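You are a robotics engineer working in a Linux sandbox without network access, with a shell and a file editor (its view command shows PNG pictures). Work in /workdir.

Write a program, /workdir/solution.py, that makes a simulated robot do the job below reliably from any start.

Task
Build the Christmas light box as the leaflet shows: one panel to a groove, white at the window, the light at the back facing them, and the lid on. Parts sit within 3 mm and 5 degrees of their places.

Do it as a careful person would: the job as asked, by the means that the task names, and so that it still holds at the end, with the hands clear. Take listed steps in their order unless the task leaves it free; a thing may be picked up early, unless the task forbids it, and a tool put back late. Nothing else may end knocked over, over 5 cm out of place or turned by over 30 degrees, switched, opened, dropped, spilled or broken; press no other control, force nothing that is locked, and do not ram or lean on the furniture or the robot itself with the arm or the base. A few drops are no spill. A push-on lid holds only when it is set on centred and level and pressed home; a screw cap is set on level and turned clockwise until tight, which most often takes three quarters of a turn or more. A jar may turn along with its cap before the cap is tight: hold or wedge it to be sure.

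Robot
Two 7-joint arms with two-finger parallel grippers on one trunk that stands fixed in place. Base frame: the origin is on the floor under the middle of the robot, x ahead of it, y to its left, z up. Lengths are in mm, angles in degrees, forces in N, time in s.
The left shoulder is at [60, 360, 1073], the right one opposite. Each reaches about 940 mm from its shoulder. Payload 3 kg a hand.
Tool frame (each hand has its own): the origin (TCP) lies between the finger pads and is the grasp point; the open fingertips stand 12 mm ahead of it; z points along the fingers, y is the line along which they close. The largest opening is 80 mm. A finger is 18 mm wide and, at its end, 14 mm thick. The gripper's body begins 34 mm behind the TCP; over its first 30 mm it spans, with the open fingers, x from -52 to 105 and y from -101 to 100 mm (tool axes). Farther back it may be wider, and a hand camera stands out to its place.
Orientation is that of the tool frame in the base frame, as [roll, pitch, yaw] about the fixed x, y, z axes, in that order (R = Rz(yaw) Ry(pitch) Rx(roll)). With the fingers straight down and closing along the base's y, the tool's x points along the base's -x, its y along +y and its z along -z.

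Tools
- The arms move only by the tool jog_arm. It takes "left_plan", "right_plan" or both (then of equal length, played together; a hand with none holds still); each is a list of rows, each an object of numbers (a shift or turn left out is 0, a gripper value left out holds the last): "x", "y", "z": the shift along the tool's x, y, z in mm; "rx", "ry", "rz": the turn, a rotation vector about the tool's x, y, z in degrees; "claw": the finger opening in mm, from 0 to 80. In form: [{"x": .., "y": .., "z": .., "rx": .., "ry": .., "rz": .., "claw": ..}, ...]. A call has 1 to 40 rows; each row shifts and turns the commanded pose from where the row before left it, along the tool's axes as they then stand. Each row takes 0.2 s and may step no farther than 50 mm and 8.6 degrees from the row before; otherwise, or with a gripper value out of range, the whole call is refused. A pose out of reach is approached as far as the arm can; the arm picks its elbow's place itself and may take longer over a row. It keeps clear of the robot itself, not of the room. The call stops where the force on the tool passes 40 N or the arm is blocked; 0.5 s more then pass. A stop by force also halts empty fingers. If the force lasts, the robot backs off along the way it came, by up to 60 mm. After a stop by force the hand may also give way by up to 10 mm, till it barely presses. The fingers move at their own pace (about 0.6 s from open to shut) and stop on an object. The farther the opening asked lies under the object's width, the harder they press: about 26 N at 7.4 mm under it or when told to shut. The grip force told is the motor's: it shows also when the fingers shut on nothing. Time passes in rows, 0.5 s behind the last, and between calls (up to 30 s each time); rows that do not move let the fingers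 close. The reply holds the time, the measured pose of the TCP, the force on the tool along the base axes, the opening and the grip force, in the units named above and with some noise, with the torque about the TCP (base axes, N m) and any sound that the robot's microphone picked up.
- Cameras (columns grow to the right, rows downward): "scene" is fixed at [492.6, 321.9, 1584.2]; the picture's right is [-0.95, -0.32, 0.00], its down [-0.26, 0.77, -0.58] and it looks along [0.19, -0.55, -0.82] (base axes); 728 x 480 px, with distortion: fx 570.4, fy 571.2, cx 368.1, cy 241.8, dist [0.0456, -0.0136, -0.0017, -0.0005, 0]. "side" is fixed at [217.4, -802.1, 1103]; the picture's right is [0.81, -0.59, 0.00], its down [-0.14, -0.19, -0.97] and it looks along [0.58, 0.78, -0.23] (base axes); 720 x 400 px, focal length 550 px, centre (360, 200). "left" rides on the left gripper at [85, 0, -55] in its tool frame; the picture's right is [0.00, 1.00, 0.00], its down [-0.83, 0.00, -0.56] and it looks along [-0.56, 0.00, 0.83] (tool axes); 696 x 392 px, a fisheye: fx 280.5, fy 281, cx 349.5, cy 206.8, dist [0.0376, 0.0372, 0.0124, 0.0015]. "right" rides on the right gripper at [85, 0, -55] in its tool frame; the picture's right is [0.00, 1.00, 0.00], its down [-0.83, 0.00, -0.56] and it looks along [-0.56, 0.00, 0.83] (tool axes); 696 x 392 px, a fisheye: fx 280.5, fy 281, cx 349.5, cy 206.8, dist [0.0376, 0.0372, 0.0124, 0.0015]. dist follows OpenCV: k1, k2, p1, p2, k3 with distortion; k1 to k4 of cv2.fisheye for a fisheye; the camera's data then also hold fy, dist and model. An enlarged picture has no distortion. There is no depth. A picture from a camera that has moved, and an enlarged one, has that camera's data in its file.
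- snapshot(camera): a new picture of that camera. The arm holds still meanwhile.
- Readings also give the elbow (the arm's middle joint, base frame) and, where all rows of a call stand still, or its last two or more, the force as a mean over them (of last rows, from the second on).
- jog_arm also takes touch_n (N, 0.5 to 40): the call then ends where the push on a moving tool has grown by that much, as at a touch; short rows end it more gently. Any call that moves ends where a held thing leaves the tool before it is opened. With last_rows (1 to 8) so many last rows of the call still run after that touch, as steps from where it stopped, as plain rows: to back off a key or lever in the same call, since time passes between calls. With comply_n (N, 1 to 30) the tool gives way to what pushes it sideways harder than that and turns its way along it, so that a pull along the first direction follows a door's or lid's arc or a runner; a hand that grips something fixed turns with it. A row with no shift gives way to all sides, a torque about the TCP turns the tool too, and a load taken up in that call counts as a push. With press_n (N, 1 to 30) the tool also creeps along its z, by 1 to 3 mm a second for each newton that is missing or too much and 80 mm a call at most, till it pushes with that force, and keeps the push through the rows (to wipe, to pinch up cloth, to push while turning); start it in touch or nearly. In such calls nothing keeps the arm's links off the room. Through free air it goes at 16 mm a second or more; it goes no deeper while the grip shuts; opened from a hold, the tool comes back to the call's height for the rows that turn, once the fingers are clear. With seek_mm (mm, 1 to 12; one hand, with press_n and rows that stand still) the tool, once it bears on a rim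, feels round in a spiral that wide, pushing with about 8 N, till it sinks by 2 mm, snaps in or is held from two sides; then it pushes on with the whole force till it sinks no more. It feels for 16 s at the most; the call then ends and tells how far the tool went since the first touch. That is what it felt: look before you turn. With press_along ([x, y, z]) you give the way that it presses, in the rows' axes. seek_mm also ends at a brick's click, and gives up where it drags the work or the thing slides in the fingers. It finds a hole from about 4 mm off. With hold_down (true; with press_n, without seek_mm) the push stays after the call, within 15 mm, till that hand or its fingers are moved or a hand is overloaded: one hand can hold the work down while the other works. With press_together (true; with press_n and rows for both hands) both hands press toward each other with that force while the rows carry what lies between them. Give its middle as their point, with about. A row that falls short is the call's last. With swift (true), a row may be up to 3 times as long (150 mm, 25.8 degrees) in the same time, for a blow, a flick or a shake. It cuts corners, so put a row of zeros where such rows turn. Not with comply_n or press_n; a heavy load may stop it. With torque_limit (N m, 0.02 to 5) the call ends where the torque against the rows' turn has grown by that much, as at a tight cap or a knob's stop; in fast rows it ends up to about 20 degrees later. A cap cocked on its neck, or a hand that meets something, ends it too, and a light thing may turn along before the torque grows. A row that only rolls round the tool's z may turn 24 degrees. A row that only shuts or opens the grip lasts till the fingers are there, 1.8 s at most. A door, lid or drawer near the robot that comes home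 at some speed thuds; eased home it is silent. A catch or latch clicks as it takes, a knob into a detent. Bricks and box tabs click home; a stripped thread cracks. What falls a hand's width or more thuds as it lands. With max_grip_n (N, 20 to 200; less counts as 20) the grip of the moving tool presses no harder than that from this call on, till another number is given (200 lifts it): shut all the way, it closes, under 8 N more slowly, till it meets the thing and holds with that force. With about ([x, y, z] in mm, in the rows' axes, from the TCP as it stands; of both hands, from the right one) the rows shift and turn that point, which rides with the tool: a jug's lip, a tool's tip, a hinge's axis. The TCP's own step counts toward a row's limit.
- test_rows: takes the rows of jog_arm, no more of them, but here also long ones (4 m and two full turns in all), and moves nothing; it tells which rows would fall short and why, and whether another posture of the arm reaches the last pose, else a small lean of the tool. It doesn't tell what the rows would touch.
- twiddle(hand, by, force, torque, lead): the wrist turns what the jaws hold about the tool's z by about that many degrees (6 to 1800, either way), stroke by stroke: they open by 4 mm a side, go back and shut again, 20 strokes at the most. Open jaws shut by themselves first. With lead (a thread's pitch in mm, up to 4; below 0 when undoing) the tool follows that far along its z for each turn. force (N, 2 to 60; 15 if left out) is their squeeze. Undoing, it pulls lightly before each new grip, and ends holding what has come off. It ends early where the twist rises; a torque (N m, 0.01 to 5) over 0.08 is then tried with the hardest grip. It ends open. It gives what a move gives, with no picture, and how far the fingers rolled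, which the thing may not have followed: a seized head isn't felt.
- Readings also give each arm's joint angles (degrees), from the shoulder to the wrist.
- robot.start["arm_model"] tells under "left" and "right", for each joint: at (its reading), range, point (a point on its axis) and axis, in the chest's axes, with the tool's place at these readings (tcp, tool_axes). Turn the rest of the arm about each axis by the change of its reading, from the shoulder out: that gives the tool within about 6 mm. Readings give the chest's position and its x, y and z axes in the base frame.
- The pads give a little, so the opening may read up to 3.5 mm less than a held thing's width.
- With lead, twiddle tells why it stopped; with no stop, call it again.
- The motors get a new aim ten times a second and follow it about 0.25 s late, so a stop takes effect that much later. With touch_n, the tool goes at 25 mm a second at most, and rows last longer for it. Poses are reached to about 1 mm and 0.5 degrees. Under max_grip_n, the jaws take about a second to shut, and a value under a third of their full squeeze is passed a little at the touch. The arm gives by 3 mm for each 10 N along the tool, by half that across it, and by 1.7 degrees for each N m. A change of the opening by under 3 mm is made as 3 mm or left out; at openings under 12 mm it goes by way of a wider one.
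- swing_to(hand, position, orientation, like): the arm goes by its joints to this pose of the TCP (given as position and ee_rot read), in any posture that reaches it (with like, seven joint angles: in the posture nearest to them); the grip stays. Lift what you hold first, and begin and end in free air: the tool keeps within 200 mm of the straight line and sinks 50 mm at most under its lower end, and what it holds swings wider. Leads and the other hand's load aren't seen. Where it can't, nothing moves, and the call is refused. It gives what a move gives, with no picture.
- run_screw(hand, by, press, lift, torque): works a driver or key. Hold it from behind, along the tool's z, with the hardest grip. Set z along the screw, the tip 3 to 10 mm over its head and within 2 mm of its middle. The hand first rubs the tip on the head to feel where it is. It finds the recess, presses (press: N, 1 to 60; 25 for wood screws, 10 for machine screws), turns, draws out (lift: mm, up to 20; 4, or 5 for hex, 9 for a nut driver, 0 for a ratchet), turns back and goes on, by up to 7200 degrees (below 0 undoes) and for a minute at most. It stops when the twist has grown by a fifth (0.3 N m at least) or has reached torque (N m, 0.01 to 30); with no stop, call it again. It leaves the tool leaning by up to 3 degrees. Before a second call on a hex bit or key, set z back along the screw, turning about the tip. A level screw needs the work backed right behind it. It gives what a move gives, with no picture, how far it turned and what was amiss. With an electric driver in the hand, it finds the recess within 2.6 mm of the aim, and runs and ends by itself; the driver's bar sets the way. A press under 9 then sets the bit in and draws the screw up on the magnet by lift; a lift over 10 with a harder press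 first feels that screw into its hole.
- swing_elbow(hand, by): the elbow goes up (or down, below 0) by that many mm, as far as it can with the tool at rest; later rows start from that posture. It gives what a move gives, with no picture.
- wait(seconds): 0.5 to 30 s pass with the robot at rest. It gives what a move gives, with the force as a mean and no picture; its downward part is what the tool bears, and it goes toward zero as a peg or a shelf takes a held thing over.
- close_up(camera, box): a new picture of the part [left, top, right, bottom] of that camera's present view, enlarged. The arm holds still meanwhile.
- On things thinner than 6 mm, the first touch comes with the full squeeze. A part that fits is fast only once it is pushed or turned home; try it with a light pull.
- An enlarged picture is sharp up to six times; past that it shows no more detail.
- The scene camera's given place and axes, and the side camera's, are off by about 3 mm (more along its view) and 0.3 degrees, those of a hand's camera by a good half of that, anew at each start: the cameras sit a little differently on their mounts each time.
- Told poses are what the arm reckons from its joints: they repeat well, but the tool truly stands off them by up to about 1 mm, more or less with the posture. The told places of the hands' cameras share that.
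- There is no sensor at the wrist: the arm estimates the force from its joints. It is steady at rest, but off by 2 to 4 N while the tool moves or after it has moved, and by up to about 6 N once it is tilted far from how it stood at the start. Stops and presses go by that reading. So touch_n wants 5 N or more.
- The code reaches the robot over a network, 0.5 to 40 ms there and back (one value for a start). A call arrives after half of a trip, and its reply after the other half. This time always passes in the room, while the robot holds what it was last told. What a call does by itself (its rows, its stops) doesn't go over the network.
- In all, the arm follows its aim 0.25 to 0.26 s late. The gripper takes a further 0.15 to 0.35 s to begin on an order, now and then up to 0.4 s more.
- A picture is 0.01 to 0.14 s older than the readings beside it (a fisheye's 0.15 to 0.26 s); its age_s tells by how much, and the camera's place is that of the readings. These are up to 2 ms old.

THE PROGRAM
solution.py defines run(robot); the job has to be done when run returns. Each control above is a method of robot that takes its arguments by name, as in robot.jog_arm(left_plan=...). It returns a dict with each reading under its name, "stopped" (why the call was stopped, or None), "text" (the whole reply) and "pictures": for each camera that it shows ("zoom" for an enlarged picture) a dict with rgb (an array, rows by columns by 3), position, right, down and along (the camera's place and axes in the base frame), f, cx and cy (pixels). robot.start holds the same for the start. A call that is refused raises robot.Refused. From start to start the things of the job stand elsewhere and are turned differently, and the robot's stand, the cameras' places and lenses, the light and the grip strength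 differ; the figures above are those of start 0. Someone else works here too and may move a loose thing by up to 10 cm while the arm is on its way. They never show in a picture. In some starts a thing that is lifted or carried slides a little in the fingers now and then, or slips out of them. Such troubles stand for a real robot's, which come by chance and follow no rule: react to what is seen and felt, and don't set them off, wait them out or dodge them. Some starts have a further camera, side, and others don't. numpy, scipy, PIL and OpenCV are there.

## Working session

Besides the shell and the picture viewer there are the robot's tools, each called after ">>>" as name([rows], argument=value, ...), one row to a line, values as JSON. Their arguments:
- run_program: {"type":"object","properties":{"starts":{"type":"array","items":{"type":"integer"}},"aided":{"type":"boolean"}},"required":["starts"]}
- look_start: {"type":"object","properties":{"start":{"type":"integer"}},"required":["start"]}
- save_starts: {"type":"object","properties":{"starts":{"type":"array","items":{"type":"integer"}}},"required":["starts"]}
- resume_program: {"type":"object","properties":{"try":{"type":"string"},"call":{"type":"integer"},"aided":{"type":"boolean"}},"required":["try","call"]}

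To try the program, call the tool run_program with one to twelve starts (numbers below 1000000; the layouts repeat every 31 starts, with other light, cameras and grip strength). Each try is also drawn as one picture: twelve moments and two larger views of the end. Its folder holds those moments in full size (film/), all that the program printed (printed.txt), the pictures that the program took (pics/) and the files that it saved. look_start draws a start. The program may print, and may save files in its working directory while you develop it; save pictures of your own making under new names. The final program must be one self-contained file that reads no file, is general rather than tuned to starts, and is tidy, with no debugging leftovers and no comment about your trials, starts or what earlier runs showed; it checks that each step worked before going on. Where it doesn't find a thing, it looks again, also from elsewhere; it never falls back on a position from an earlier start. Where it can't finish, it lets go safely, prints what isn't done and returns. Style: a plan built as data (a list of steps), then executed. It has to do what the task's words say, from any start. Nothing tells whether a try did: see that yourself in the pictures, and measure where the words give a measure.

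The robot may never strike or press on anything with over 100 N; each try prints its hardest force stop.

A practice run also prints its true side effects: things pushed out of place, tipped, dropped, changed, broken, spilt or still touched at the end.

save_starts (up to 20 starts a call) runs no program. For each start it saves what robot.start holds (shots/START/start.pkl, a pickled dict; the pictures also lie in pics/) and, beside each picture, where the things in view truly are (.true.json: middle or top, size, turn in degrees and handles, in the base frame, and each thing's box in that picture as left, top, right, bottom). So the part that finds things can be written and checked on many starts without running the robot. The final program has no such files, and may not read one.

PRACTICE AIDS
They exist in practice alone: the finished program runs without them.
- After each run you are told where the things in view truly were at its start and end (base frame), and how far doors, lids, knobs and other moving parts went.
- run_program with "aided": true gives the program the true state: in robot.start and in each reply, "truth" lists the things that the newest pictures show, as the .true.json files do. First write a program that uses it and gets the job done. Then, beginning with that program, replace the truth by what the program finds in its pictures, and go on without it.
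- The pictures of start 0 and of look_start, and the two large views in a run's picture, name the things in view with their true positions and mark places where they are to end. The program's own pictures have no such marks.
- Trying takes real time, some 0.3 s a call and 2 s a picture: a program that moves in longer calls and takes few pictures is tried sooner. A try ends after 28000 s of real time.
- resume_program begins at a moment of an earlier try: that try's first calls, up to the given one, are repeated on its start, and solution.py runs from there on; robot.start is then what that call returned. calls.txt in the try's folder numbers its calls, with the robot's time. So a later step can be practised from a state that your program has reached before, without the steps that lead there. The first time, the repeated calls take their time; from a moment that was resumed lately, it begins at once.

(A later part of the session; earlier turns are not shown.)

>>> run_program(starts=[1,7,12,17,31,6,11,15,19,2,8,21], aided=true)

```text
start 1: the program ran to its end; ended at 245 s after 148 calls; force stops 0; side effects: none; picture: runs/012_start1/film.png
truly, at the start (base frame, mm): light box case middle [783.0, -155.0, 789.0], turned -92.0 degrees; white snowman panel middle [626.0, 4.0, 793.0], turned -90.0 degrees; green fir panel middle [763.0, -362.0, 793.0], turned -100.0 degrees; red cottage panel middle [633.0, -340.0, 793.0], turned -100.0 degrees; gold deer panel middle [758.0, 4.0, 793.0], turned -90.0 degrees; teal forest panel middle [692.0, 4.0, 793.0], turned -90.0 degrees; purple mountain panel middle [698.0, -351.0, 793.0], turned -100.0 degrees; blue sky panel middle [823.0, 4.0, 793.0], turned -90.0 degrees; light panel middle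 [831.0, -373.0, 793.0], turned -100.0 degrees; red light box lid middle [635.0, -173.0, 757.0], turned -93.0 degrees; slotted stand middle [733.0, -357.0, 750.0], turned -100.0 degrees; low wall middle [707.0, 675.0, 774.0], turned -90.0 degrees; battery tea light middle [610.0, 300.0, 760.0], turned -90.0 degrees; low wall middle [753.0, 675.0, 774.0], turned -90.0 degrees; wall stand middle [730.0, 675.0, 749.0], turned -90.0 degrees; snowy base middle [755.0, 470.0, 749.0], turned -90.0 degrees
truly, at the end (base frame, mm): light box case middle [783.0, -155.0, 789.0], turned -92.0 degrees; white snowman panel middle [738.0, -153.0, 791.0], turned -92.0 degrees; green fir panel middle [797.0, -370.0, 790.0], turned -99.0 degrees; red cottage panel middle [632.0, -340.0, 793.0], turned -100.0 degrees; gold deer panel middle [710.0, 0.0, 793.0], turned -90.0 degrees; teal forest panel middle [644.0, 0.0, 793.0], turned -90.0 degrees; purple mountain panel middle [697.0, -351.0, 793.0], turned -100.0 degrees; blue sky panel middle [775.0, 0.0, 793.0], turned -90.0 degrees; light panel middle [833.0, -374.0, 793.0], turned -100.0 degrees; red light box lid middle [635.0, -173.0, 757.0], turned -93.0 degrees; low wall middle [707.0, 675.0, 774.0], turned -90.0 degrees; slotted stand middle [732.0, -356.0, 750.0], turned -100.0 degrees; battery tea light middle [610.0, 300.0, 760.0], turned -90.0 degrees; low wall middle [753.0, 675.0, 774.0], turned -90.0 degrees; wall stand middle [730.0, 675.0, 749.0], turned -90.0 degrees; snowy base middle [755.0, 470.0, 749.0], turned -90.0 degrees
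Setback while trying to put the green fir panel in: stopped in row 6 (right hand): the held thing left the tool; the commanded pose is now the measured one.
Setback while trying to put the green fir panel in: the fingers closed to 0.0 mm, not on the 2.0 mm expected.
Setback while trying to put the green fir panel in: the fingers closed to 0.0 mm, not on the 2.0 mm expected.
Setback while trying to put the green fir panel in: the fingers closed to 0.0 mm, not on the 2.0 mm expected.
Setback while trying to put the green fir panel in: the fingers closed to 0.0 mm, not on the 2.0 mm expected.
Setback while trying to put the green fir panel in: the fingers closed to 0.0 mm, not on the 2.0 mm expected.
Not done: put the green fir panel in; see the green fir panel in its groove; put the red cottage panel in; see the red cottage panel in its groove; put the gold deer panel in; see the gold deer panel in its groove; put the teal forest panel in; see the teal forest panel in its groove; put the purple mountain panel in; see the purple mountain panel in its groove; put the blue sky panel in; see the blue sky panel in its groove; put the light panel in; see the light panel in its groove; put the lid on; see the lid on the case.

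start 7: the program ran to its end; ended at 236 s after 136 calls; force stops 0; side effects: none; picture: runs/012_start7/film.png
truly, at the start (base frame, mm): light box case middle [783.0, -196.0, 789.0], turned -90.0 degrees; white snowman panel middle [668.0, 68.0, 793.0], turned -105.0 degrees; green fir panel middle [735.0, -376.0, 793.0], turned -97.0 degrees; red cottage panel middle [604.0, -359.0, 793.0], turned -97.0 degrees; gold deer panel middle [795.0, 34.0, 793.0], turned -105.0 degrees; teal forest panel middle [731.0, 51.0, 793.0], turned -105.0 degrees; purple mountain panel middle [670.0, -368.0, 793.0], turned -97.0 degrees; blue sky panel middle [859.0, 17.0, 793.0], turned -105.0 degrees; light panel middle [803.0, -385.0, 793.0], turned -97.0 degrees; red light box lid middle [628.0, -182.0, 757.0], turned -174.0 degrees; slotted stand middle [766.0, 42.0, 750.0], turned -105.0 degrees; model lamp post middle [675.0, 230.0, 775.0], turned -90.0 degrees; tiny present middle [610.0, 230.0, 754.0], turned -90.0 degrees; gold tree middle [745.0, 230.0, 777.0], turned -90.0 degrees; red roof middle [840.0, 215.0, 774.0], turned -90.0 degrees; slotted stand middle [705.0, -372.0, 750.0], turned -97.0 degrees
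truly, at the end (base frame, mm): light box case middle [783.0, -196.0, 789.0], turned -90.0 degrees; white snowman panel middle [739.0, -194.0, 863.0], turned -90.0 degrees; green fir panel middle [735.0, -376.0, 793.0], turned -97.0 degrees; red cottage panel middle [604.0, -359.0, 793.0], turned -97.0 degrees; gold deer panel middle [711.0, 40.0, 793.0], turned -105.0 degrees; teal forest panel middle [648.0, 56.0, 793.0], turned -105.0 degrees; purple mountain panel middle [670.0, -368.0, 793.0], turned -97.0 degrees; blue sky panel middle [774.0, 23.0, 793.0], turned -105.0 degrees; light panel middle [803.0, -385.0, 793.0], turned -97.0 degrees; red light box lid middle [628.0, -182.0, 757.0], turned -174.0 degrees; slotted stand middle [705.0, -372.0, 750.0], turned -97.0 degrees; low wall middle [707.0, 675.0, 774.0], turned -90.0 degrees
Setback while trying to put the white snowman panel in: stopped in row 15 (right hand): the held thing left the tool; the commanded pose is now the measured one.
Setback while trying to put the white snowman panel in: the fingers closed to 0.0 mm, not on the 2.0 mm expected.
Setback while trying to put the white snowman panel in: the fingers closed to 0.0 mm, not on the 2.0 mm expected.
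Setback while trying to put the white snowman panel in: the fingers closed to 0.0 mm, not on the 2.0 mm expected.
Setback while trying to put the white snowman panel in: the fingers closed to 0.0 mm, not on the 2.0 mm expected.
Setback while trying to put the white snowman panel in: the fingers closed to 0.0 mm, not on the 2.0 mm expected.
Not done: put the white snowman panel in; see the white snowman panel in its groove; put the green fir panel in; see the green fir panel in its groove; put the red cottage panel in; see the red cottage panel in its groove; put the gold deer panel in; see the gold deer panel in its groove; put the teal forest panel in; see the teal forest panel in its groove; put the purple mountain panel in; see the purple mountain panel in its groove; put the blue sky panel in; see the blue sky panel in its groove; put the light panel in; see the light panel in its groove; put the lid on; see the lid on the case.

start 12: the program ran to its end; ended at 289 s after 191 calls; force stops 0; side effects: none; picture: runs/012_start12/film.png
truly, at the start (base frame, mm): light box case middle [799.0, -182.0, 789.0], turned -115.0 degrees; white snowman panel middle [606.0, 12.0, 793.0], turned -89.0 degrees; green fir panel middle [784.0, -358.0, 793.0], turned -91.0 degrees; red cottage panel middle [652.0, -355.0, 793.0], turned -91.0 degrees; gold deer panel middle [738.0, 16.0, 793.0], turned -89.0 degrees; teal forest panel middle [672.0, 14.0, 793.0], turned -89.0 degrees; purple mountain panel middle [718.0, -357.0, 793.0], turned -91.0 degrees; blue sky panel middle [804.0, 17.0, 793.0], turned -89.0 degrees; light panel middle [852.0, -360.0, 793.0], turned -91.0 degrees; red light box lid middle [617.0, -183.0, 757.0], turned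 11.0 degrees; slotted stand middle [753.0, -357.0, 750.0], turned -91.0 degrees; tiny present middle [610.0, 230.0, 754.0], turned -90.0 degrees
truly, at the end (base frame, mm): light box case middle [797.0, -182.0, 789.0], turned -115.0 degrees; white snowman panel middle [756.0, -163.0, 791.0], turned -115.0 degrees; green fir panel middle [768.0, -168.0, 791.0], turned -115.0 degrees; red cottage panel middle [779.0, -173.0, 791.0], turned -114.0 degrees; gold deer panel middle [789.0, -178.0, 791.0], turned -115.0 degrees; teal forest panel middle [800.0, -183.0, 791.0], turned -115.0 degrees; purple mountain panel middle [811.0, -188.0, 791.0], turned -115.0 degrees; blue sky panel middle [822.0, -193.0, 791.0], turned -115.0 degrees; light panel middle [837.0, -201.0, 791.0], turned -115.0 degrees; red light box lid middle [798.0, -183.0, 844.0], turned 65.0 degrees; slotted stand middle [754.0, -358.0, 750.0], turned -91.0 degrees; low wall middle [707.0, 675.0, 774.0], turned -90.0 degrees
Setback while trying to see the lid on the case: the hand did not get to its place.
The light box is built.

start 17: the program ran to its end; ended at 290 s after 191 calls; force stops 0; side effects: none; picture: runs/012_start17/film.png
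truly, at the start (base frame, mm): light box case middle [784.0, -163.0, 789.0], turned -92.0 degrees; white snowman panel middle [618.0, -7.0, 793.0], turned -85.0 degrees; green fir panel middle [756.0, -330.0, 793.0], turned -91.0 degrees; red cottage panel middle [624.0, -327.0, 793.0], turned -91.0 degrees; gold deer panel middle [750.0, 5.0, 793.0], turned -85.0 degrees; teal forest panel middle [684.0, -1.0, 793.0], turned -85.0 degrees; purple mountain panel middle [690.0, -328.0, 793.0], turned -91.0 degrees; blue sky panel middle [815.0, 11.0, 793.0], turned -85.0 degrees; light panel middle [824.0, -331.0, 793.0], turned -91.0 degrees; red light box lid middle [640.0, -165.0, 757.0], turned -90.0 degrees; model lamp post middle [675.0, 230.0, 775.0], turned -90.0 degrees; gold tree middle [745.0, 230.0, 777.0], turned -90.0 degrees; tiny present middle [610.0, 230.0, 754.0], turned -90.0 degrees; slotted stand middle [719.0, 2.0, 750.0], turned -85.0 degrees; snowman figure middle [680.0, 305.0, 770.0], turned -90.0 degrees; red roof middle [840.0, 215.0, 774.0], turned -90.0 degrees
truly, at the end (base frame, mm): light box case middle [781.0, -162.0, 789.0], turned -90.0 degrees; white snowman panel middle [736.0, -161.0, 791.0], turned -91.0 degrees; green fir panel middle [748.0, -161.0, 791.0], turned -91.0 degrees; red cottage panel middle [760.0, -161.0, 791.0], turned -90.0 degrees; gold deer panel middle [772.0, -161.0, 791.0], turned -90.0 degrees; teal forest panel middle [784.0, -162.0, 791.0], turned -90.0 degrees; purple mountain panel middle [796.0, -161.0, 791.0], turned -90.0 degrees; blue sky panel middle [808.0, -161.0, 791.0], turned -90.0 degrees; light panel middle [824.0, -162.0, 791.0], turned -90.0 degrees; red light box lid middle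 [781.0, -162.0, 844.0], turned -90.0 degrees; slotted stand middle [725.0, -329.0, 750.0], turned -91.0 degrees; low wall middle [707.0, 675.0, 774.0], turned -90.0 degrees
Setback while trying to see the lid on the case: the hand did not get to its place.
The light box is built.

start 31: the program ran to its end; ended at 324 s after 212 calls; force stops 0; side effects: none; picture: runs/012_start31/film.png
truly, at the start (base frame, mm): light box case middle [819.0, -153.0, 789.0], turned -130.0 degrees; white snowman panel middle [617.0, 61.0, 793.0], turned -100.0 degrees; green fir panel middle [714.0, -337.0, 793.0], turned -86.0 degrees; red cottage panel middle [582.0, -347.0, 793.0], turned -86.0 degrees; gold deer panel middle [747.0, 38.0, 793.0], turned -100.0 degrees; teal forest panel middle [682.0, 49.0, 793.0], turned -100.0 degrees; purple mountain panel middle [648.0, -342.0, 793.0], turned -86.0 degrees; blue sky panel middle [812.0, 27.0, 793.0], turned -100.0 degrees; light panel middle [782.0, -333.0, 793.0], turned -86.0 degrees; red light box lid middle [631.0, -170.0, 757.0], turned -85.0 degrees; tiny present middle [610.0, 230.0, 754.0], turned -90.0 degrees; slotted stand middle [717.0, 43.0, 750.0], turned -100.0 degrees; model lamp post middle [675.0, 230.0, 775.0], turned -90.0 degrees; battery tea light middle [610.0, 300.0, 760.0], turned -90.0 degrees; gold tree middle [745.0, 230.0, 777.0], turned -90.0 degrees; snowman figure middle [680.0, 305.0, 770.0], turned -90.0 degrees
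truly, at the end (base frame, mm): light box case middle [817.0, -151.0, 789.0], turned -130.0 degrees; white snowman panel middle [782.0, -122.0, 791.0], turned -130.0 degrees; green fir panel middle [791.0, -130.0, 791.0], turned -130.0 degrees; red cottage panel middle [801.0, -138.0, 791.0], turned -130.0 degrees; gold deer panel middle [810.0, -146.0, 791.0], turned -130.0 degrees; teal forest panel middle [819.0, -153.0, 791.0], turned -130.0 degrees; purple mountain panel middle [828.0, -161.0, 791.0], turned -130.0 degrees; blue sky panel middle [837.0, -168.0, 791.0], turned -130.0 degrees; light panel middle [850.0, -178.0, 791.0], turned -130.0 degrees; red light box lid middle [816.0, -151.0, 844.0], turned -130.0 degrees; slotted stand middle [684.0, -340.0, 750.0], turned -86.0 degrees; low wall middle [707.0, 675.0, 774.0], turned -90.0 degrees
Setback while trying to put the blue sky panel in: stopped in row 4 (right hand): the held thing left the tool; the commanded pose is now the measured one.
Setback while trying to see the lid on the case: the hand did not get to its place.
The light box is built.

start 6: the program ran to its end; ended at 364 s after 212 calls; force stops 0; side effects: none; picture: runs/012_start6/film.png
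truly, at the start (base frame, mm): light box case middle [801.0, -151.0, 789.0], turned 46.0 degrees; white snowman panel middle [613.0, 80.0, 793.0], turned -104.0 degrees; green fir panel middle [758.0, -368.0, 793.0], turned -97.0 degrees; red cottage panel middle [627.0, -353.0, 793.0], turned -97.0 degrees; gold deer panel middle [741.0, 48.0, 793.0], turned -104.0 degrees; teal forest panel middle [677.0, 64.0, 793.0], turned -104.0 degrees; purple mountain panel middle [692.0, -360.0, 793.0], turned -97.0 degrees; blue sky panel middle [805.0, 32.0, 793.0], turned -104.0 degrees; light panel middle [826.0, -376.0, 793.0], turned -97.0 degrees; red light box lid middle [619.0, -167.0, 757.0], turned 73.0 degrees; low wall middle [707.0, 675.0, 774.0], turned -90.0 degrees; slotted stand middle [727.0, -365.0, 750.0], turned -97.0 degrees; battery tea light middle [610.0, 300.0, 760.0], turned -90.0 degrees
truly, at the end (base frame, mm): light box case middle [750.0, -156.0, 789.0], turned 26.0 degrees; white snowman panel middle [771.0, -197.0, 791.0], turned 26.0 degrees; green fir panel middle [765.0, -186.0, 791.0], turned 26.0 degrees; red cottage panel middle [760.0, -175.0, 791.0], turned 26.0 degrees; gold deer panel middle [754.0, -165.0, 791.0], turned 26.0 degrees; teal forest panel middle [749.0, -154.0, 791.0], turned 26.0 degrees; purple mountain panel middle [743.0, -143.0, 791.0], turned 26.0 degrees; blue sky panel middle [738.0, -132.0, 791.0], turned 26.0 degrees; light panel middle [731.0, -118.0, 791.0], turned 26.0 degrees; red light box lid middle [750.0, -157.0, 844.0], turned 26.0 degrees; slotted stand middle [728.0, -365.0, 750.0], turned -97.0 degrees; low wall middle [707.0, 675.0, 774.0], turned -90.0 degrees; battery tea light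 middle [610.0, 300.0, 760.0], turned -90.0 degrees
Setback while trying to put the teal forest panel in: stopped in row 4 (right hand): the held thing left the tool; the commanded pose is now the measured one.
The light box is built.

start 11: the program ran to its end; ended at 347 s after 197 calls; force stops 0; side effects: none; picture: runs/012_start11/film.png
truly, at the start (base frame, mm): light box case middle [856.0, -229.0, 789.0], turned 91.0 degrees; white snowman panel middle [650.0, 20.0, 793.0], turned -98.0 degrees; green fir panel middle [763.0, -424.0, 793.0], turned -94.0 degrees; red cottage panel middle [632.0, -413.0, 793.0], turned -94.0 degrees; gold deer panel middle [781.0, 1.0, 793.0], turned -98.0 degrees; teal forest panel middle [716.0, 10.0, 793.0], turned -98.0 degrees; purple mountain panel middle [698.0, -418.0, 793.0], turned -94.0 degrees; blue sky panel middle [846.0, -9.0, 793.0], turned -98.0 degrees; light panel middle [832.0, -429.0, 793.0], turned -94.0 degrees; red light box lid middle [682.0, -244.0, 757.0], turned -77.0 degrees; slotted stand middle [733.0, -421.0, 750.0], turned -94.0 degrees; slotted stand middle [751.0, 5.0, 750.0], turned -98.0 degrees; tiny present middle [660.0, 180.0, 754.0], turned -90.0 degrees; model lamp post middle [725.0, 180.0, 775.0], turned -90.0 degrees; gold tree middle [795.0, 180.0, 777.0], turned -90.0 degrees
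truly, at the end (base frame, mm): light box case middle [806.0, -238.0, 789.0], turned 111.0 degrees; white snowman panel middle [848.0, -222.0, 791.0], turned 111.0 degrees; green fir panel middle [837.0, -226.0, 791.0], turned 111.0 degrees; red cottage panel middle [825.0, -231.0, 791.0], turned 111.0 degrees; gold deer panel middle [814.0, -235.0, 791.0], turned 111.0 degrees; teal forest panel middle [803.0, -239.0, 791.0], turned 111.0 degrees; purple mountain panel middle [792.0, -244.0, 791.0], turned 111.0 degrees; blue sky panel middle [781.0, -247.0, 791.0], turned 111.0 degrees; light panel middle [765.0, -254.0, 791.0], turned 111.0 degrees; red light box lid middle [805.0, -239.0, 844.0], turned -69.0 degrees; slotted stand middle [733.0, -421.0, 750.0], turned -94.0 degrees
The light box is built.

start 15: the program ran to its end; ended at 402 s after 261 calls; force stops 0; side effects: none; picture: runs/012_start15/film.png
truly, at the start (base frame, mm): light box case middle [814.0, -151.0, 789.0], turned -49.0 degrees; white snowman panel middle [588.0, 66.0, 793.0], turned -97.0 degrees; green fir panel middle [745.0, -336.0, 793.0], turned -89.0 degrees; red cottage panel middle [613.0, -339.0, 793.0], turned -89.0 degrees; gold deer panel middle [719.0, 51.0, 793.0], turned -97.0 degrees; teal forest panel middle [654.0, 58.0, 793.0], turned -97.0 degrees; purple mountain panel middle [679.0, -338.0, 793.0], turned -89.0 degrees; blue sky panel middle [785.0, 43.0, 793.0], turned -97.0 degrees; light panel middle [813.0, -335.0, 793.0], turned -89.0 degrees; red light box lid middle [636.0, -130.0, 757.0], turned -86.0 degrees; model lamp post middle [675.0, 230.0, 775.0], turned -90.0 degrees; slotted stand middle [689.0, 54.0, 750.0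], turned -97.0 degrees; tiny present middle [610.0, 230.0, 754.0], turned -90.0 degrees; gold tree middle [745.0, 230.0, 777.0], turned -90.0 degrees; snowman figure middle [680.0, 305.0, 770.0], turned -90.0 degrees; battery tea light middle [610.0, 300.0, 760.0], turned -90.0 degrees
truly, at the end (base frame, mm): light box case middle [766.0, -158.0, 789.0], turned -68.0 degrees; white snowman panel middle [724.0, -175.0, 791.0], turned -68.0 degrees; green fir panel middle [735.0, -170.0, 791.0], turned -68.0 degrees; red cottage panel middle [747.0, -165.0, 791.0], turned -68.0 degrees; gold deer panel middle [758.0, -161.0, 791.0], turned -68.0 degrees; teal forest panel middle [769.0, -157.0, 791.0], turned -69.0 degrees; purple mountain panel middle [780.0, -152.0, 791.0], turned -68.0 degrees; blue sky panel middle [791.0, -148.0, 791.0], turned -68.0 degrees; light panel middle [807.0, -142.0, 791.0], turned -68.0 degrees; red light box lid middle [766.0, -158.0, 844.0], turned -68.0 degrees; slotted stand middle [713.0, -337.0, 750.0], turned -89.0 degrees; low wall middle [707.0, 675.0, 774.0], turned -90.0 degrees
Setback while trying to bring the case within reach: the lid is not where it was.
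Setback while trying to put the white snowman panel in: stopped in row 6 (right hand): the held thing left the tool; the commanded pose is now the measured one.
Setback while trying to put the teal forest panel in: stopped in row 4 (right hand): the held thing left the tool; the commanded pose is now the measured one.
Setback while trying to see the lid on the case: the hand did not get to its place.
The light box is built.

start 19: the program ran to its end; ended at 305 s after 204 calls; force stops 0; side effects: none; picture: runs/012_start19/film.png
truly, at the start (base frame, mm): light box case middle [795.0, -160.0, 789.0], turned -29.0 degrees; white snowman panel middle [594.0, 79.0, 793.0], turned -105.0 degrees; green fir panel middle [793.0, -349.0, 793.0], turned -79.0 degrees; red cottage panel middle [663.0, -373.0, 793.0], turned -79.0 degrees; gold deer panel middle [722.0, 44.0, 793.0], turned -105.0 degrees; teal forest panel middle [658.0, 62.0, 793.0], turned -105.0 degrees; purple mountain panel middle [728.0, -361.0, 793.0], turned -79.0 degrees; blue sky panel middle [785.0, 27.0, 793.0], turned -105.0 degrees; light panel middle [860.0, -336.0, 793.0], turned -79.0 degrees; red light box lid middle [611.0, -164.0, 757.0], turned -81.0 degrees; slotted stand middle [763.0, -354.0, 750.0], turned -79.0 degrees; low wall middle [707.0, 675.0, 774.0], turned -90.0 degrees; battery tea light middle [610.0, 300.0, 760.0], turned -90.0 degrees
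truly, at the end (base frame, mm): light box case middle [747.0, -167.0, 789.0], turned -32.0 degrees; white snowman panel middle [723.0, -205.0, 791.0], turned -32.0 degrees; green fir panel middle [729.0, -195.0, 791.0], turned -32.0 degrees; red cottage panel middle [736.0, -184.0, 791.0], turned -32.0 degrees; gold deer panel middle [741.0, -174.0, 791.0], turned -32.0 degrees; teal forest panel middle [748.0, -164.0, 791.0], turned -32.0 degrees; purple mountain panel middle [754.0, -153.0, 791.0], turned -32.0 degrees; blue sky panel middle [761.0, -144.0, 791.0], turned -32.0 degrees; light panel middle [769.0, -129.0, 791.0], turned -32.0 degrees; red light box lid middle [747.0, -167.0, 844.0], turned -32.0 degrees; low wall middle [707.0, 675.0, 774.0], turned -90.0 degrees; slotted stand middle [763.0, -352.0, 750.0], turned -79.0 degrees; battery tea light middle [610.0, 300.0, 760.0], turned -90.0 degrees
The light box is built.

start 2: the program ran to its end; ended at 318 s after 198 calls; force stops 0; side effects: none; picture: runs/012_start2/film.png
truly, at the start (base frame, mm): light box case middle [808.0, -201.0, 789.0], turned -148.0 degrees; white snowman panel middle [639.0, 29.0, 793.0], turned -96.0 degrees; green fir panel middle [784.0, -376.0, 793.0], turned -88.0 degrees; red cottage panel middle [653.0, -380.0, 793.0], turned -88.0 degrees; gold deer panel middle [771.0, 16.0, 793.0], turned -96.0 degrees; teal forest panel middle [705.0, 23.0, 793.0], turned -96.0 degrees; purple mountain panel middle [719.0, -378.0, 793.0], turned -88.0 degrees; blue sky panel middle [836.0, 10.0, 793.0], turned -96.0 degrees; light panel middle [853.0, -374.0, 793.0], turned -88.0 degrees; red light box lid middle [634.0, -207.0, 757.0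], turned -94.0 degrees; slotted stand middle [740.0, 19.0, 750.0], turned -96.0 degrees; model lamp post middle [675.0, 180.0, 775.0], turned -90.0 degrees; gold tree middle [745.0, 180.0, 777.0], turned -90.0 degrees; tiny present middle [610.0, 180.0, 754.0], turned -90.0 degrees; snowman figure middle [680.0, 255.0, 770.0], turned -90.0 degrees; red roof middle [840.0, 165.0, 774.0], turned -90.0 degrees
truly, at the end (base frame, mm): light box case middle [803.0, -201.0, 789.0], turned -146.0 degrees; white snowman panel middle [777.0, -163.0, 791.0], turned -146.0 degrees; green fir panel middle [784.0, -173.0, 791.0], turned -146.0 degrees; red cottage panel middle [651.0, -481.0, 800.0], turned -88.0 degrees; gold deer panel middle [711.0, 14.0, 793.0], turned -95.0 degrees; teal forest panel middle [645.0, 20.0, 793.0], turned -95.0 degrees; purple mountain panel middle [711.0, -377.0, 793.0], turned -88.0 degrees; blue sky panel middle [776.0, 8.0, 793.0], turned -95.0 degrees; light panel middle [846.0, -373.0, 793.0], turned -88.0 degrees; red light box lid middle [634.0, -207.0, 757.0], turned -94.0 degrees; slotted stand middle [747.0, -376.0, 750.0], turned -88.0 degrees; low wall middle [707.0, 625.0, 774.0], turned -90.0 degrees
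Setback while trying to put the red cottage panel in: the panel stuck in its groove.
Setback while trying to put the red cottage panel in: the panel stuck in its groove.
Setback while trying to put the red cottage panel in: the looks at the panel over its groove do not agree.
Setback while trying to put the red cottage panel in: the panel stuck in its groove.
Setback while trying to put the red cottage panel in: the panel stuck in its groove.
Setback while trying to put the red cottage panel in: the panel stuck in its groove.
Not done: put the red cottage panel in; see the red cottage panel in its groove; put the gold deer panel in; see the gold deer panel in its groove; put the teal forest panel in; see the teal forest panel in its groove; put the purple mountain panel in; see the purple mountain panel in its groove; put the blue sky panel in; see the blue sky panel in its groove; put the light panel in; see the light panel in its groove; put the lid on; see the lid on the case.

start 8: the program ran to its end; ended at 442 s after 273 calls; force stops 0; side effects: lbox deer is still touched; picture: runs/012_start8/film.png
truly, at the start (base frame, mm): light box case middle [812.0, -147.0, 789.0], turned -78.0 degrees; white snowman panel middle [672.0, 48.0, 793.0], turned -86.0 degrees; green fir panel middle [755.0, -332.0, 793.0], turned -97.0 degrees; red cottage panel middle [624.0, -315.0, 793.0], turned -97.0 degrees; gold deer panel middle [804.0, 56.0, 793.0], turned -86.0 degrees; teal forest panel middle [738.0, 52.0, 793.0], turned -86.0 degrees; purple mountain panel middle [690.0, -324.0, 793.0], turned -97.0 degrees; blue sky panel middle [870.0, 60.0, 793.0], turned -86.0 degrees; light panel middle [823.0, -341.0, 793.0], turned -97.0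 degrees; red light box lid middle [633.0, -115.0, 757.0], turned 12.0 degrees; slotted stand middle [725.0, -328.0, 750.0], turned -97.0 degrees; tiny present middle [610.0, 230.0, 754.0], turned -90.0 degrees; model lamp post middle [675.0, 230.0, 775.0], turned -90.0 degrees; battery tea light middle [610.0, 300.0, 760.0], turned -90.0 degrees; snowman figure middle [680.0, 305.0, 770.0], turned -90.0 degrees; gold tree middle [745.0, 230.0, 777.0], turned -90.0 degrees
truly, at the end (base frame, mm): light box case middle [785.0, -154.0, 789.0], turned -86.0 degrees; white snowman panel middle [740.0, -156.0, 791.0], turned -86.0 degrees; green fir panel middle [752.0, -156.0, 791.0], turned -86.0 degrees; red cottage panel middle [764.0, -155.0, 791.0], turned -86.0 degrees; gold deer panel middle [493.0, -326.0, 1022.0], turned -179.0 degrees; teal forest panel middle [614.0, 41.0, 793.0], turned -87.0 degrees; purple mountain panel middle [706.0, -325.0, 793.0], turned -98.0 degrees; blue sky panel middle [742.0, 47.0, 793.0], turned -87.0 degrees; light panel middle [827.0, -342.0, 793.0], turned -98.0 degrees; red light box lid middle [633.0, -115.0, 757.0], turned 12.0 degrees; slotted stand middle [734.0, -329.0, 750.0], turned -98.0 degrees; low wall middle [707.0, 675.0, 774.0], turned -90.0 degrees
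Setback while trying to put the green fir panel in: stopped in row 5 (right hand): the held thing left the tool; the commanded pose is now the measured one.
Setback while trying to put the red cottage panel in: stopped in row 4 (right hand): the held thing left the tool; the commanded pose is now the measured one.
Setback while trying to put the red cottage panel in: stopped in row 4 (right hand): the held thing left the tool; the commanded pose is now the measured one.
Setback while trying to put the red cottage panel in: the panel caught on the case.
Setback while trying to put the gold deer panel in: the hand met something on its way down to the left stand.
Setback while trying to put the gold deer panel in: the hand met something on its way down to the left stand.
Setback while trying to put the gold deer panel in: the hand met something on its way down to the left stand.
Setback while trying to put the gold deer panel in: the hand met something on its way down to the left stand.
Setback while trying to put the gold deer panel in: the hand met something on its way down to the left stand.
Setback while trying to put the gold deer panel in: the hand met something on its way down to the left stand.
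Not done: put the gold deer panel in; see the gold deer panel in its groove; put the teal forest panel in; see the teal forest panel in its groove; put the purple mountain panel in; see the purple mountain panel in its groove; put the blue sky panel in; see the blue sky panel in its groove; put the light panel in; see the light panel in its groove; put the lid on; see the lid on the case.

start 21: the program ran to its end; ended at 315 s after 193 calls; force stops 0; side effects: none; picture: runs/012_start21/film.png
truly, at the start (base frame, mm): light box case middle [790.0, -167.0, 789.0], turned -176.0 degrees; white snowman panel middle [652.0, 23.0, 793.0], turned -76.0 degrees; green fir panel middle [740.0, -361.0, 793.0], turned -79.0 degrees; red cottage panel middle [611.0, -386.0, 793.0], turned -79.0 degrees; gold deer panel middle [780.0, 55.0, 793.0], turned -76.0 degrees; teal forest panel middle [716.0, 39.0, 793.0], turned -76.0 degrees; purple mountain panel middle [676.0, -373.0, 793.0], turned -79.0 degrees; blue sky panel middle [844.0, 71.0, 793.0], turned -76.0 degrees; light panel middle [808.0, -348.0, 793.0], turned -79.0 degrees; red light box lid middle [641.0, -181.0, 757.0], turned -92.0 degrees; slotted stand middle [710.0, -366.0, 750.0], turned -79.0 degrees; low wall middle [707.0, 675.0, 774.0], turned -90.0 degrees; battery tea light middle [610.0, 300.0, 760.0], turned -90.0 degrees
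truly, at the end (base frame, mm): light box case middle [790.0, -166.0, 789.0], turned -175.0 degrees; white snowman panel middle [787.0, -121.0, 791.0], turned -175.0 degrees; green fir panel middle [788.0, -133.0, 791.0], turned -175.0 degrees; red cottage panel middle [789.0, -145.0, 791.0], turned -175.0 degrees; gold deer panel middle [789.0, -157.0, 791.0], turned -175.0 degrees; teal forest panel middle [791.0, -169.0, 791.0], turned -175.0 degrees; purple mountain panel middle [792.0, -181.0, 791.0], turned -176.0 degrees; blue sky panel middle [793.0, -192.0, 791.0], turned -175.0 degrees; light panel middle [794.0, -209.0, 791.0], turned -175.0 degrees; red light box lid middle [791.0, -166.0, 844.0], turned 5.0 degrees; slotted stand middle [712.0, -366.0, 750.0], turned -79.0 degrees; low wall middle [707.0, 675.0, 774.0], turned -90.0 degrees; battery tea light middle [610.0, 300.0, 760.0], turned -90.0 degrees
Setback while trying to see the lid on the case: the hand did not get to its place.
The light box is built.
```

```bash
cd /workdir; for n in 1 7; do echo == $n; grep -v TEXT runs/012_start$n/notes.txt | cut -c1-190 | sed -n '1,34p'; done; echo; grep -h -B4 "held thing left" runs/012_start{31,6,15,8}/notes.txt | grep -v SETBACK | cut -c1-200 | grep -E "STOP|put the"; grep -h TEXT runs/012_*/notes.txt | cut -c10-160 | sort | uniq -c | sort -rn | head
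```

```text
== 1
  0     0 move the left hand aside
  0     0 find the parts
 12    13 bring the case within reach
 14    22   track case [ 780.5 -156.6  -91.9] moved [ 0.2 -0.6 -0. ] err [-2.5 -1.6  0.1] dz -2.0 0.97
 14    22   track case [ 780.5 -156.6  -91.9] moved [0. 0. 0.] err [-2.5 -1.6  0.1] dz -2.0 0.97
 14    22 bring the right stand within reach
 14    22 bring the left stand within reach
 14    22   plan left stand (array([-45.,  -5.,   0.]), (0, -99.0, 836, 0, 0, 2.0)) front 534.00
 16    27   track left stand [728.4   2.5 -90. ] moved [ 4.3 -0.7  0.1] err [ 1.4 -1.5 -0. ] dz -1.9 0.91
 23    36   track left stand [681.6  -1.  -89.8] moved [2.5 0.7 0.3] err [ 1.6 -1.   0.2] dz -2.6 0.85
 23    36 put the white snowman panel in
 25    39   track left stand [681.3  -1.  -89.9] moved [-0.3  0.  -0.1] err [ 1.3 -1.   0.1] dz -1.7 0.76
 31    48   held white slid [ 0.5 -0.4  1.5] [ 0.  0. -0.] 0.9971059 err [ 0.8 -0.5  1.3] tilt 4.1/4
 31    48   track case [ 783.1 -155.6  -91.8] moved [2.7 1.  0.1] err [ 0.1 -0.6  0.2] dz -2.1 0.90
 33    50   held white slid [ 0.5 -0.6  1.4] [ 0.   0.2 -0. ] 0.9971086 err [ 0.9 -1.   1.4] tilt 4.1/4
 33    50   track case [ 783.7 -156.2  -91.8] moved [ 0.5 -0.5 -0. ] err [ 0.7 -1.2  0.2] dz -1.9 0.90
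 36    57 see the white snowman panel in its groove
 38    58   track case [ 783.4 -156.1  -91.8] moved [-0.3  0.1  0. ] err [ 0.4 -1.1  0.2] dz -2.0 0.98
 38    58   filling 0.85 true [-0.4  0.2  0. ] tilt 0
 38    58 put the green fir panel in
 40    61   track right stand [ 730.6 -357.1  -99.5] moved [0.4 0.5 0. ] err [-2.4 -0.1  0.5] dz -3.7 0.69
 44    67 STOP stopped in row 6 (right hand): the held thing left the tool; the commanded pose is now the measured one [762.6, -363.0, 949.3] [-0.1, 2.1, -0.7] 0.00
 44    67 SETBACK stopped in row 6 (right hand): the held thing left the tool; the commanded pose is now the measured one
 61    95   track right stand [ 730.4 -356.7  -99.7] moved [ 0.7  0.6 -0.2] err [-1.6 -0.7  0.3] dz -3.6 0.71
 64    99 SETBACK the fingers closed to 0.0 mm, not on the 2.0 mm expected
 81   129   track right stand [ 731.5 -357.3  -99.6] moved [ 2.5  0.2 -0. ] err [-0.5 -1.3  0.4] dz -3.3 0.77
 84   133 SETBACK the fingers closed to 0.0 mm, not on the 2.0 mm expected
101   163   track right stand [ 730.9 -357.   -99.6] moved [ 1.4  0.2 -0.1] err [-1.1 -1.   0.4] dz -3.7 0.73
104   168 SETBACK the fingers closed to 0.0 mm, not on the 2.0 mm expected
121   197   track right stand [ 730.9 -357.2  -99.7] moved [ 1.2 -0.  -0.2] err [-1.1 -1.2  0.3] dz -3.3 0.73
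124   202 SETBACK the fingers closed to 0.0 mm, not on the 2.0 mm expected
141   231   track right stand [ 731.  -356.8  -99.7] moved [ 1.   0.7 -0.2] err [-1.  -0.8  0.3] dz -3.6 0.74
144   236 SETBACK the fingers closed to 0.0 mm, not on the 2.0 mm expected
144   236 let go
== 7
  0     0 move the left hand aside
  2     5 find the parts
 14    18 bring the case within reach
 16    26   track case [ 781.7 -196.6  -89.7] moved [ 0.6  0.2 -0.1] err [-1.3 -0.6  0.3] dz 2.0 0.97
 16    26   track case [ 781.8 -196.6  -89.8] moved [ 0. -0. -0.] err [-1.2 -0.6  0.2] dz 1.9 0.97
 16    26 bring the right stand within reach
 16    26 bring the left stand within reach
 16    26   plan left stand (array([-85.,   5.,   0.]), (0, -99.0, 836, 0, 0, 2.0)) front 534.00
 18    32   track left stand [ 766.    40.3 -105.2] moved [ 1.3 -0.4 -0.2] err [ 0.  -1.7 -0.2] dz 1.8 0.89
 25    42   track left stand [ 682.7   46.  -105. ] moved [3.  0.2 0. ] err [-0.3 -1.   0. ] dz 1.3 0.90
 25    42 put the white snowman panel in
 27    45   track left stand [ 682.6   45.6 -105. ] moved [-0.1 -0.4 -0. ] err [-0.4 -1.4  0. ] dz 1.0 0.75
 32    54 STOP stopped in row 15 (right hand): the held thing left the tool; the commanded pose is now the measured one [736.7, -202.1, 946.4] [0.4, 1.1, 1.3] 0.00
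 32    54 SETBACK stopped in row 15 (right hand): the held thing left the tool; the commanded pose is now the measured one
 49    82   track left stand [ 682.9   45.4 -105. ] moved [ 1.7 -0.7 -0.1] err [-0.1 -1.6 -0. ] dz 0.8 0.76
 52    87 SETBACK the fingers closed to 0.0 mm, not on the 2.0 mm expected
 69   118   track left stand [ 683.1   45.2 -105. ] moved [ 1.7 -1.1 -0.2] err [ 0.1 -1.8 -0. ] dz 1.0 0.77
 72   122 SETBACK the fingers closed to 0.0 mm, not on the 2.0 mm expected
 89   152   track left stand [ 683.2   45.4 -105. ] moved [ 1.7 -0.2  0. ] err [ 0.2 -1.6 -0. ] dz 1.1 0.76
 92   157 SETBACK the fingers closed to 0.0 mm, not on the 2.0 mm expected
109   187   track left stand [ 682.8   45.8 -105. ] moved [ 1.2  0.3 -0.1] err [-0.2 -1.2 -0. ] dz 0.7 0.76
112   192 SETBACK the fingers closed to 0.0 mm, not on the 2.0 mm expected
129   222   track left stand [ 682.9   45.9 -105. ] moved [ 1.5 -0.1 -0.1] err [-0.1 -1.1  0. ] dz 1.4 0.76
132   226 SETBACK the fingers closed to 0.0 mm, not on the 2.0 mm expected
132   226 let go
135   232 push the right stand back
135   232 push the left stand back
135   232 withdraw the hand
136   236 END

115   176 put the blue sky panel in
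121   185 STOP stopped in row 4 (right hand): the held thing left the tool; the commanded pose is now the measured one [778.8, 18.9, 908.0] [0.0, -0.1, -0.4] 0.00
101   169 put the teal forest panel in
107   180 STOP stopped in row 4 (right hand): the held thing left the tool; the commanded pose is now the measured one [648.1, 56.4, 908.4] [0.0, -2.0, -0.8] 0.00
 53    86 put the white snowman panel in
 59    94 STOP stopped in row 6 (right hand): the held thing left the tool; the commanded pose is now the measured one [568.0, 58.1, 949.9] [-1.3, 1.3, 0.6] 0.00
134   209 put the teal forest panel in
140   218 STOP stopped in row 4 (right hand): the held thing left the tool; the commanded pose is now the measured one [634.3, 50.1, 908.5] [-0.3, 2.1, -1.2] 0.00
 49    76 put the green fir panel in
 55    85 STOP stopped in row 5 (right hand): the held thing left the tool; the commanded pose is now the measured one [768.5, -334.0, 943.8] [-0.4, 0.1, -1.9] 0.00
 85   131 put the red cottage panel in
 91   140 STOP stopped in row 4 (right hand): the held thing left the tool; the commanded pose is now the measured one [635.9, -317.0, 915.3] [-0.3, -1.8, -2.4] 0.00
112   173 STOP stopped in row 4 (right hand): the held thing left the tool; the commanded pose is now the measured one [636.1, -316.5, 902.8] [0.5, -0.8, -0.4] 0.00
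      1  TEXT ['heard: thud']
```

```bash
cd /workdir; for n in 1 7 12 17 31 6 11 15 19 2 8 21; do echo == $n; grep -E "  held " runs/012_start$n/notes.txt | awk '{ $1="";$2="";$3=""; print }' | sed 's/\[ /[/g' | awk '{printf "%s %s %s %s ry %s | ", substr($1,1,1), $(NF>18?4:3), "", $(NF>18?6:5), $(NF>18?8:7)} END{print ""}'; done | cut -c1-900
```

```text
== 1
w [0.5  1.5] ry 0. | w [0.5  1.4] ry 0.2 | 
== 7

== 12
w [0.3  -2.2] ry 0.2 | w [1.2  -4. ry [-0.1 | g [-0.7  -2.2] ry -0.1 | g [-0.7  -2. ry [0. | r slid  -0.6 ry ] | r slid  -0.8 ry ] | g [-1.  -2. ry [-0. | g [-1.  -1.8] ry -0.1 | t [-0.3  -2.2] ry 0. | t [-0.4  -2.7] ry -0. | p [-0.2  -2. ry [-0.1 | p [-0.1  -1.7] ry -0.2 | b [-0.7  -2.3] ry 0.1 | b [-0.9  -2. ry [0. | l [-0.4  -1.9] ry -0.2 | l [0.1  -2.9] ry -0.5 | 
== 17
w [0.3  -2.1] ry -0. | w [0.5  -2. ry [-0.4 | g [-0.  -1.7] ry -0.2 | g [-0.4  -1.4] ry -0.1 | r slid  0.1 ry [-0.3 | r slid  0.3 ry [-0.4 | g [-0.4  -1.5] ry -0.2 | g [-0.5  -1.1] ry -0.2 | t [-0.2  -1.9] ry -0.1 | t [-0.  -1.8] ry -0.1 | p [0.3  -2. ry [-0.4 | p [0.7  -2.2] ry -0.2 | b [0.1  -1.6] ry -0.2 | b [-0.1  -1.7] ry -0.3 | l [0.4  -0.7] ry -0.2 | l [0.4  -1. ry [-0.6 | 
== 31
w [1.1  -0.4] ry -0.1 | w [1.2  -0.7] ry -0. | g [0.6  0. ry [-0.2 | g [0.9  -0. ry [-0.1 | r slid  -1.5 ry ] | r slid  -1.6 ry [-0.2 | g [-0.2  -0.4] ry -0. | g [-0.2  -0.5] ry -0.1 | t [-0.6  -0.6] ry -0. | t [-0.4  -0.8] ry -0.1 | p [-0.2  -0.5] ry -0. | p [-0.1  -0.2] ry 0.1 | b [-1.2  -0.9] ry 0.2 | b [-0.9  -0.4] ry 0.3 | l [-0.4  -0.4] ry 0.1 | l [-0.9  0.2] ry 0.3 | 
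== 6
w [1.2  -0.1] ry 0.5 | w [1.2  0.3] ry 0.4 | g [0.3  0.4] ry 0.1 | g [0.3  0.5] ry 0.1 | r slid  -0.7 ry [0.1 | r slid  -0.1 ry [0.1 | g [0.4  -0. ry [0.2 | g [0.5  0.3] ry 0.1 | t [1.1  0.8] ry 0.3 | t [1.1  0.4] ry 0.2 | p [1.1  0.3] ry 0.4 | p [1.  -0.1] ry 0.2 | b [0.5  0.2] ry 0.1 | b [0.4  0.5] ry 0.2 | l [-0.1  1.7] ry -0. | l [0.4  1.3] ry -0. | 
== 11
w [1.9  -3.4] ry -0.1 | w [2.  -3.1] ry -0.3 | g [0.6  -3.5] ry 0.1 | g [0.5  -3.7] ry -0. | r slid  -1.5 ry [-0.1 | r slid  -1.4 ry [-0.3 | r slid  -1.3 ry [-0.1 | r slid  -1.1 ry [-0.1 | g [0.9  -2.7] ry -0.2 | g [0.8  -3.2] ry -0.2 | t [-0.8  -3.4] ry 0.1 | t [-0.9  -3.4] ry 0.3 | p [1.5  -3.3] ry -0.6 | p [1.1  -3.4] ry -0.7 | b [0.8  -3.1] ry -0.2 | b [0.6  -2.8] ry -0.4 | l [1.6  -3.2] ry -0.3 | l [1.3  -3.4] ry 0.1 | 
== 15
w [-0.  -0. ry [-0.3 | w [0.  0.2] ry 0.1 | g [-0.8  0.6] ry -0.3 | g [-0.7  0.3] ry -0.1 | r slid  0.5 ry [-0.3 | r slid  0.5 ry [-0.3 | g [-0.7  0.5] ry -0.1 | g [-0.9  0.5] ry -0.3 | t [-1.1  0.7] ry -0.4 | t [-0.9  0.5] ry -0.3 | p [0.1  0.2] ry -0.1 | p [0.3  -0.4] ry -0.2 | b [-1.5  1.4] ry -0.6 | b [-1.5  0.9] ry -0.6 | l [-0.1  0.8] ry -0.2 | l [0.  0.6] ry -0.2 | 
== 19
w [1.  1.9] ry -0.2 | w [0.8  1.4] ry -0.2 | g [-0.3  2.2] ry -0.5 | g [0.1  0.9] ry -0.7 | r slid  -1.7 ry [0.2 | r slid  -1.9 ry [0. | r slid  -1.5 ry [0.1 | r slid  -1.5 ry [0. | g [-0.9  2.6] ry -0.3 | g [-0.7  2.7] ry -0.3 | t [-0.5  2.5] ry -0.4 | t [-0.7  2.6] ry -0.4 | p [0.1  2.2] ry -0.4 | p [0.1  2.2] ry -0.4 | b [-0.4  2.6] ry -0.5 | b [-0.3  2.4] ry -0.4 | l [-0.2  2.5] ry 0.1 | l [-0.8  3.6] ry 0.4 | 
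== 2
w [0.1  1.9] ry 0.2 | w [0.1  1.6] ry 0.2 | g [0.2  1.6] ry 0.1 | g [-0.1  1.7] ry -0. | r slid  2.7 ry [0.5 | r slid  2.9 ry [0.5 | r slid  2.8 ry [0.3 | r slid  2.6 ry [0.5 | r slid  -1. ry [-0.7 | r slid  -0.5 ry [-0.5 | r slid  3.3 ry [0.7 | r slid  3.4 ry [0.6 | r slid  -0.7 ry [-0.7 | r slid  2.1 ry [-0.2 | r slid  2.1 ry [-0.3 | r slid  2. ry [-0.5 | r slid  2. ry [-0.6 | r slid  2. ry [-0.4 | r slid  1.9 ry [-0.5 | r slid  2.1 ry [-0.4 | 
== 8
w [-0.7  -2.9] ry -0.3 | w [-0.4  -3.7] ry -0.2 | g [-0.3  -2.5] ry -0.3 | g [-0.2  -3.1] ry 0.1 | r slid  1.5 ry [-0.1 | r slid  1.7 ry ] | r slid  1.6 ry [-0.1 | r slid  1.5 ry [-0. | 
== 21
w [2.5  -4.5] ry -0.9 | w [0.7  -1.3] ry 0.3 | w [0.4  -1.5] ry 0.1 | g [0.2  -1.9] ry 0.4 | g [0.6  -2. ry [0. | r slid  0.1 ry [-0.1 | r slid  -0.3 ry ] | g [-0.3  -1.7] ry -0.1 | g [-0.4  -1.5] ry -0.1 | t [-0.6  -1.5] ry 0. | t [-0.3  -1.6] ry 0.1 | p [0.5  -2. ry [-0. | p [0.2  -1.6] ry -0.1 | b [-0.2  -1.8] ry -0.1 | b [-0.3  -1.6] ry -0.1 | l [4.1  -6.1] ry -2.7 | l [-0.8  -0.7] ry 0.2 | l [-0.7  -0.9] ry 0. | 
```

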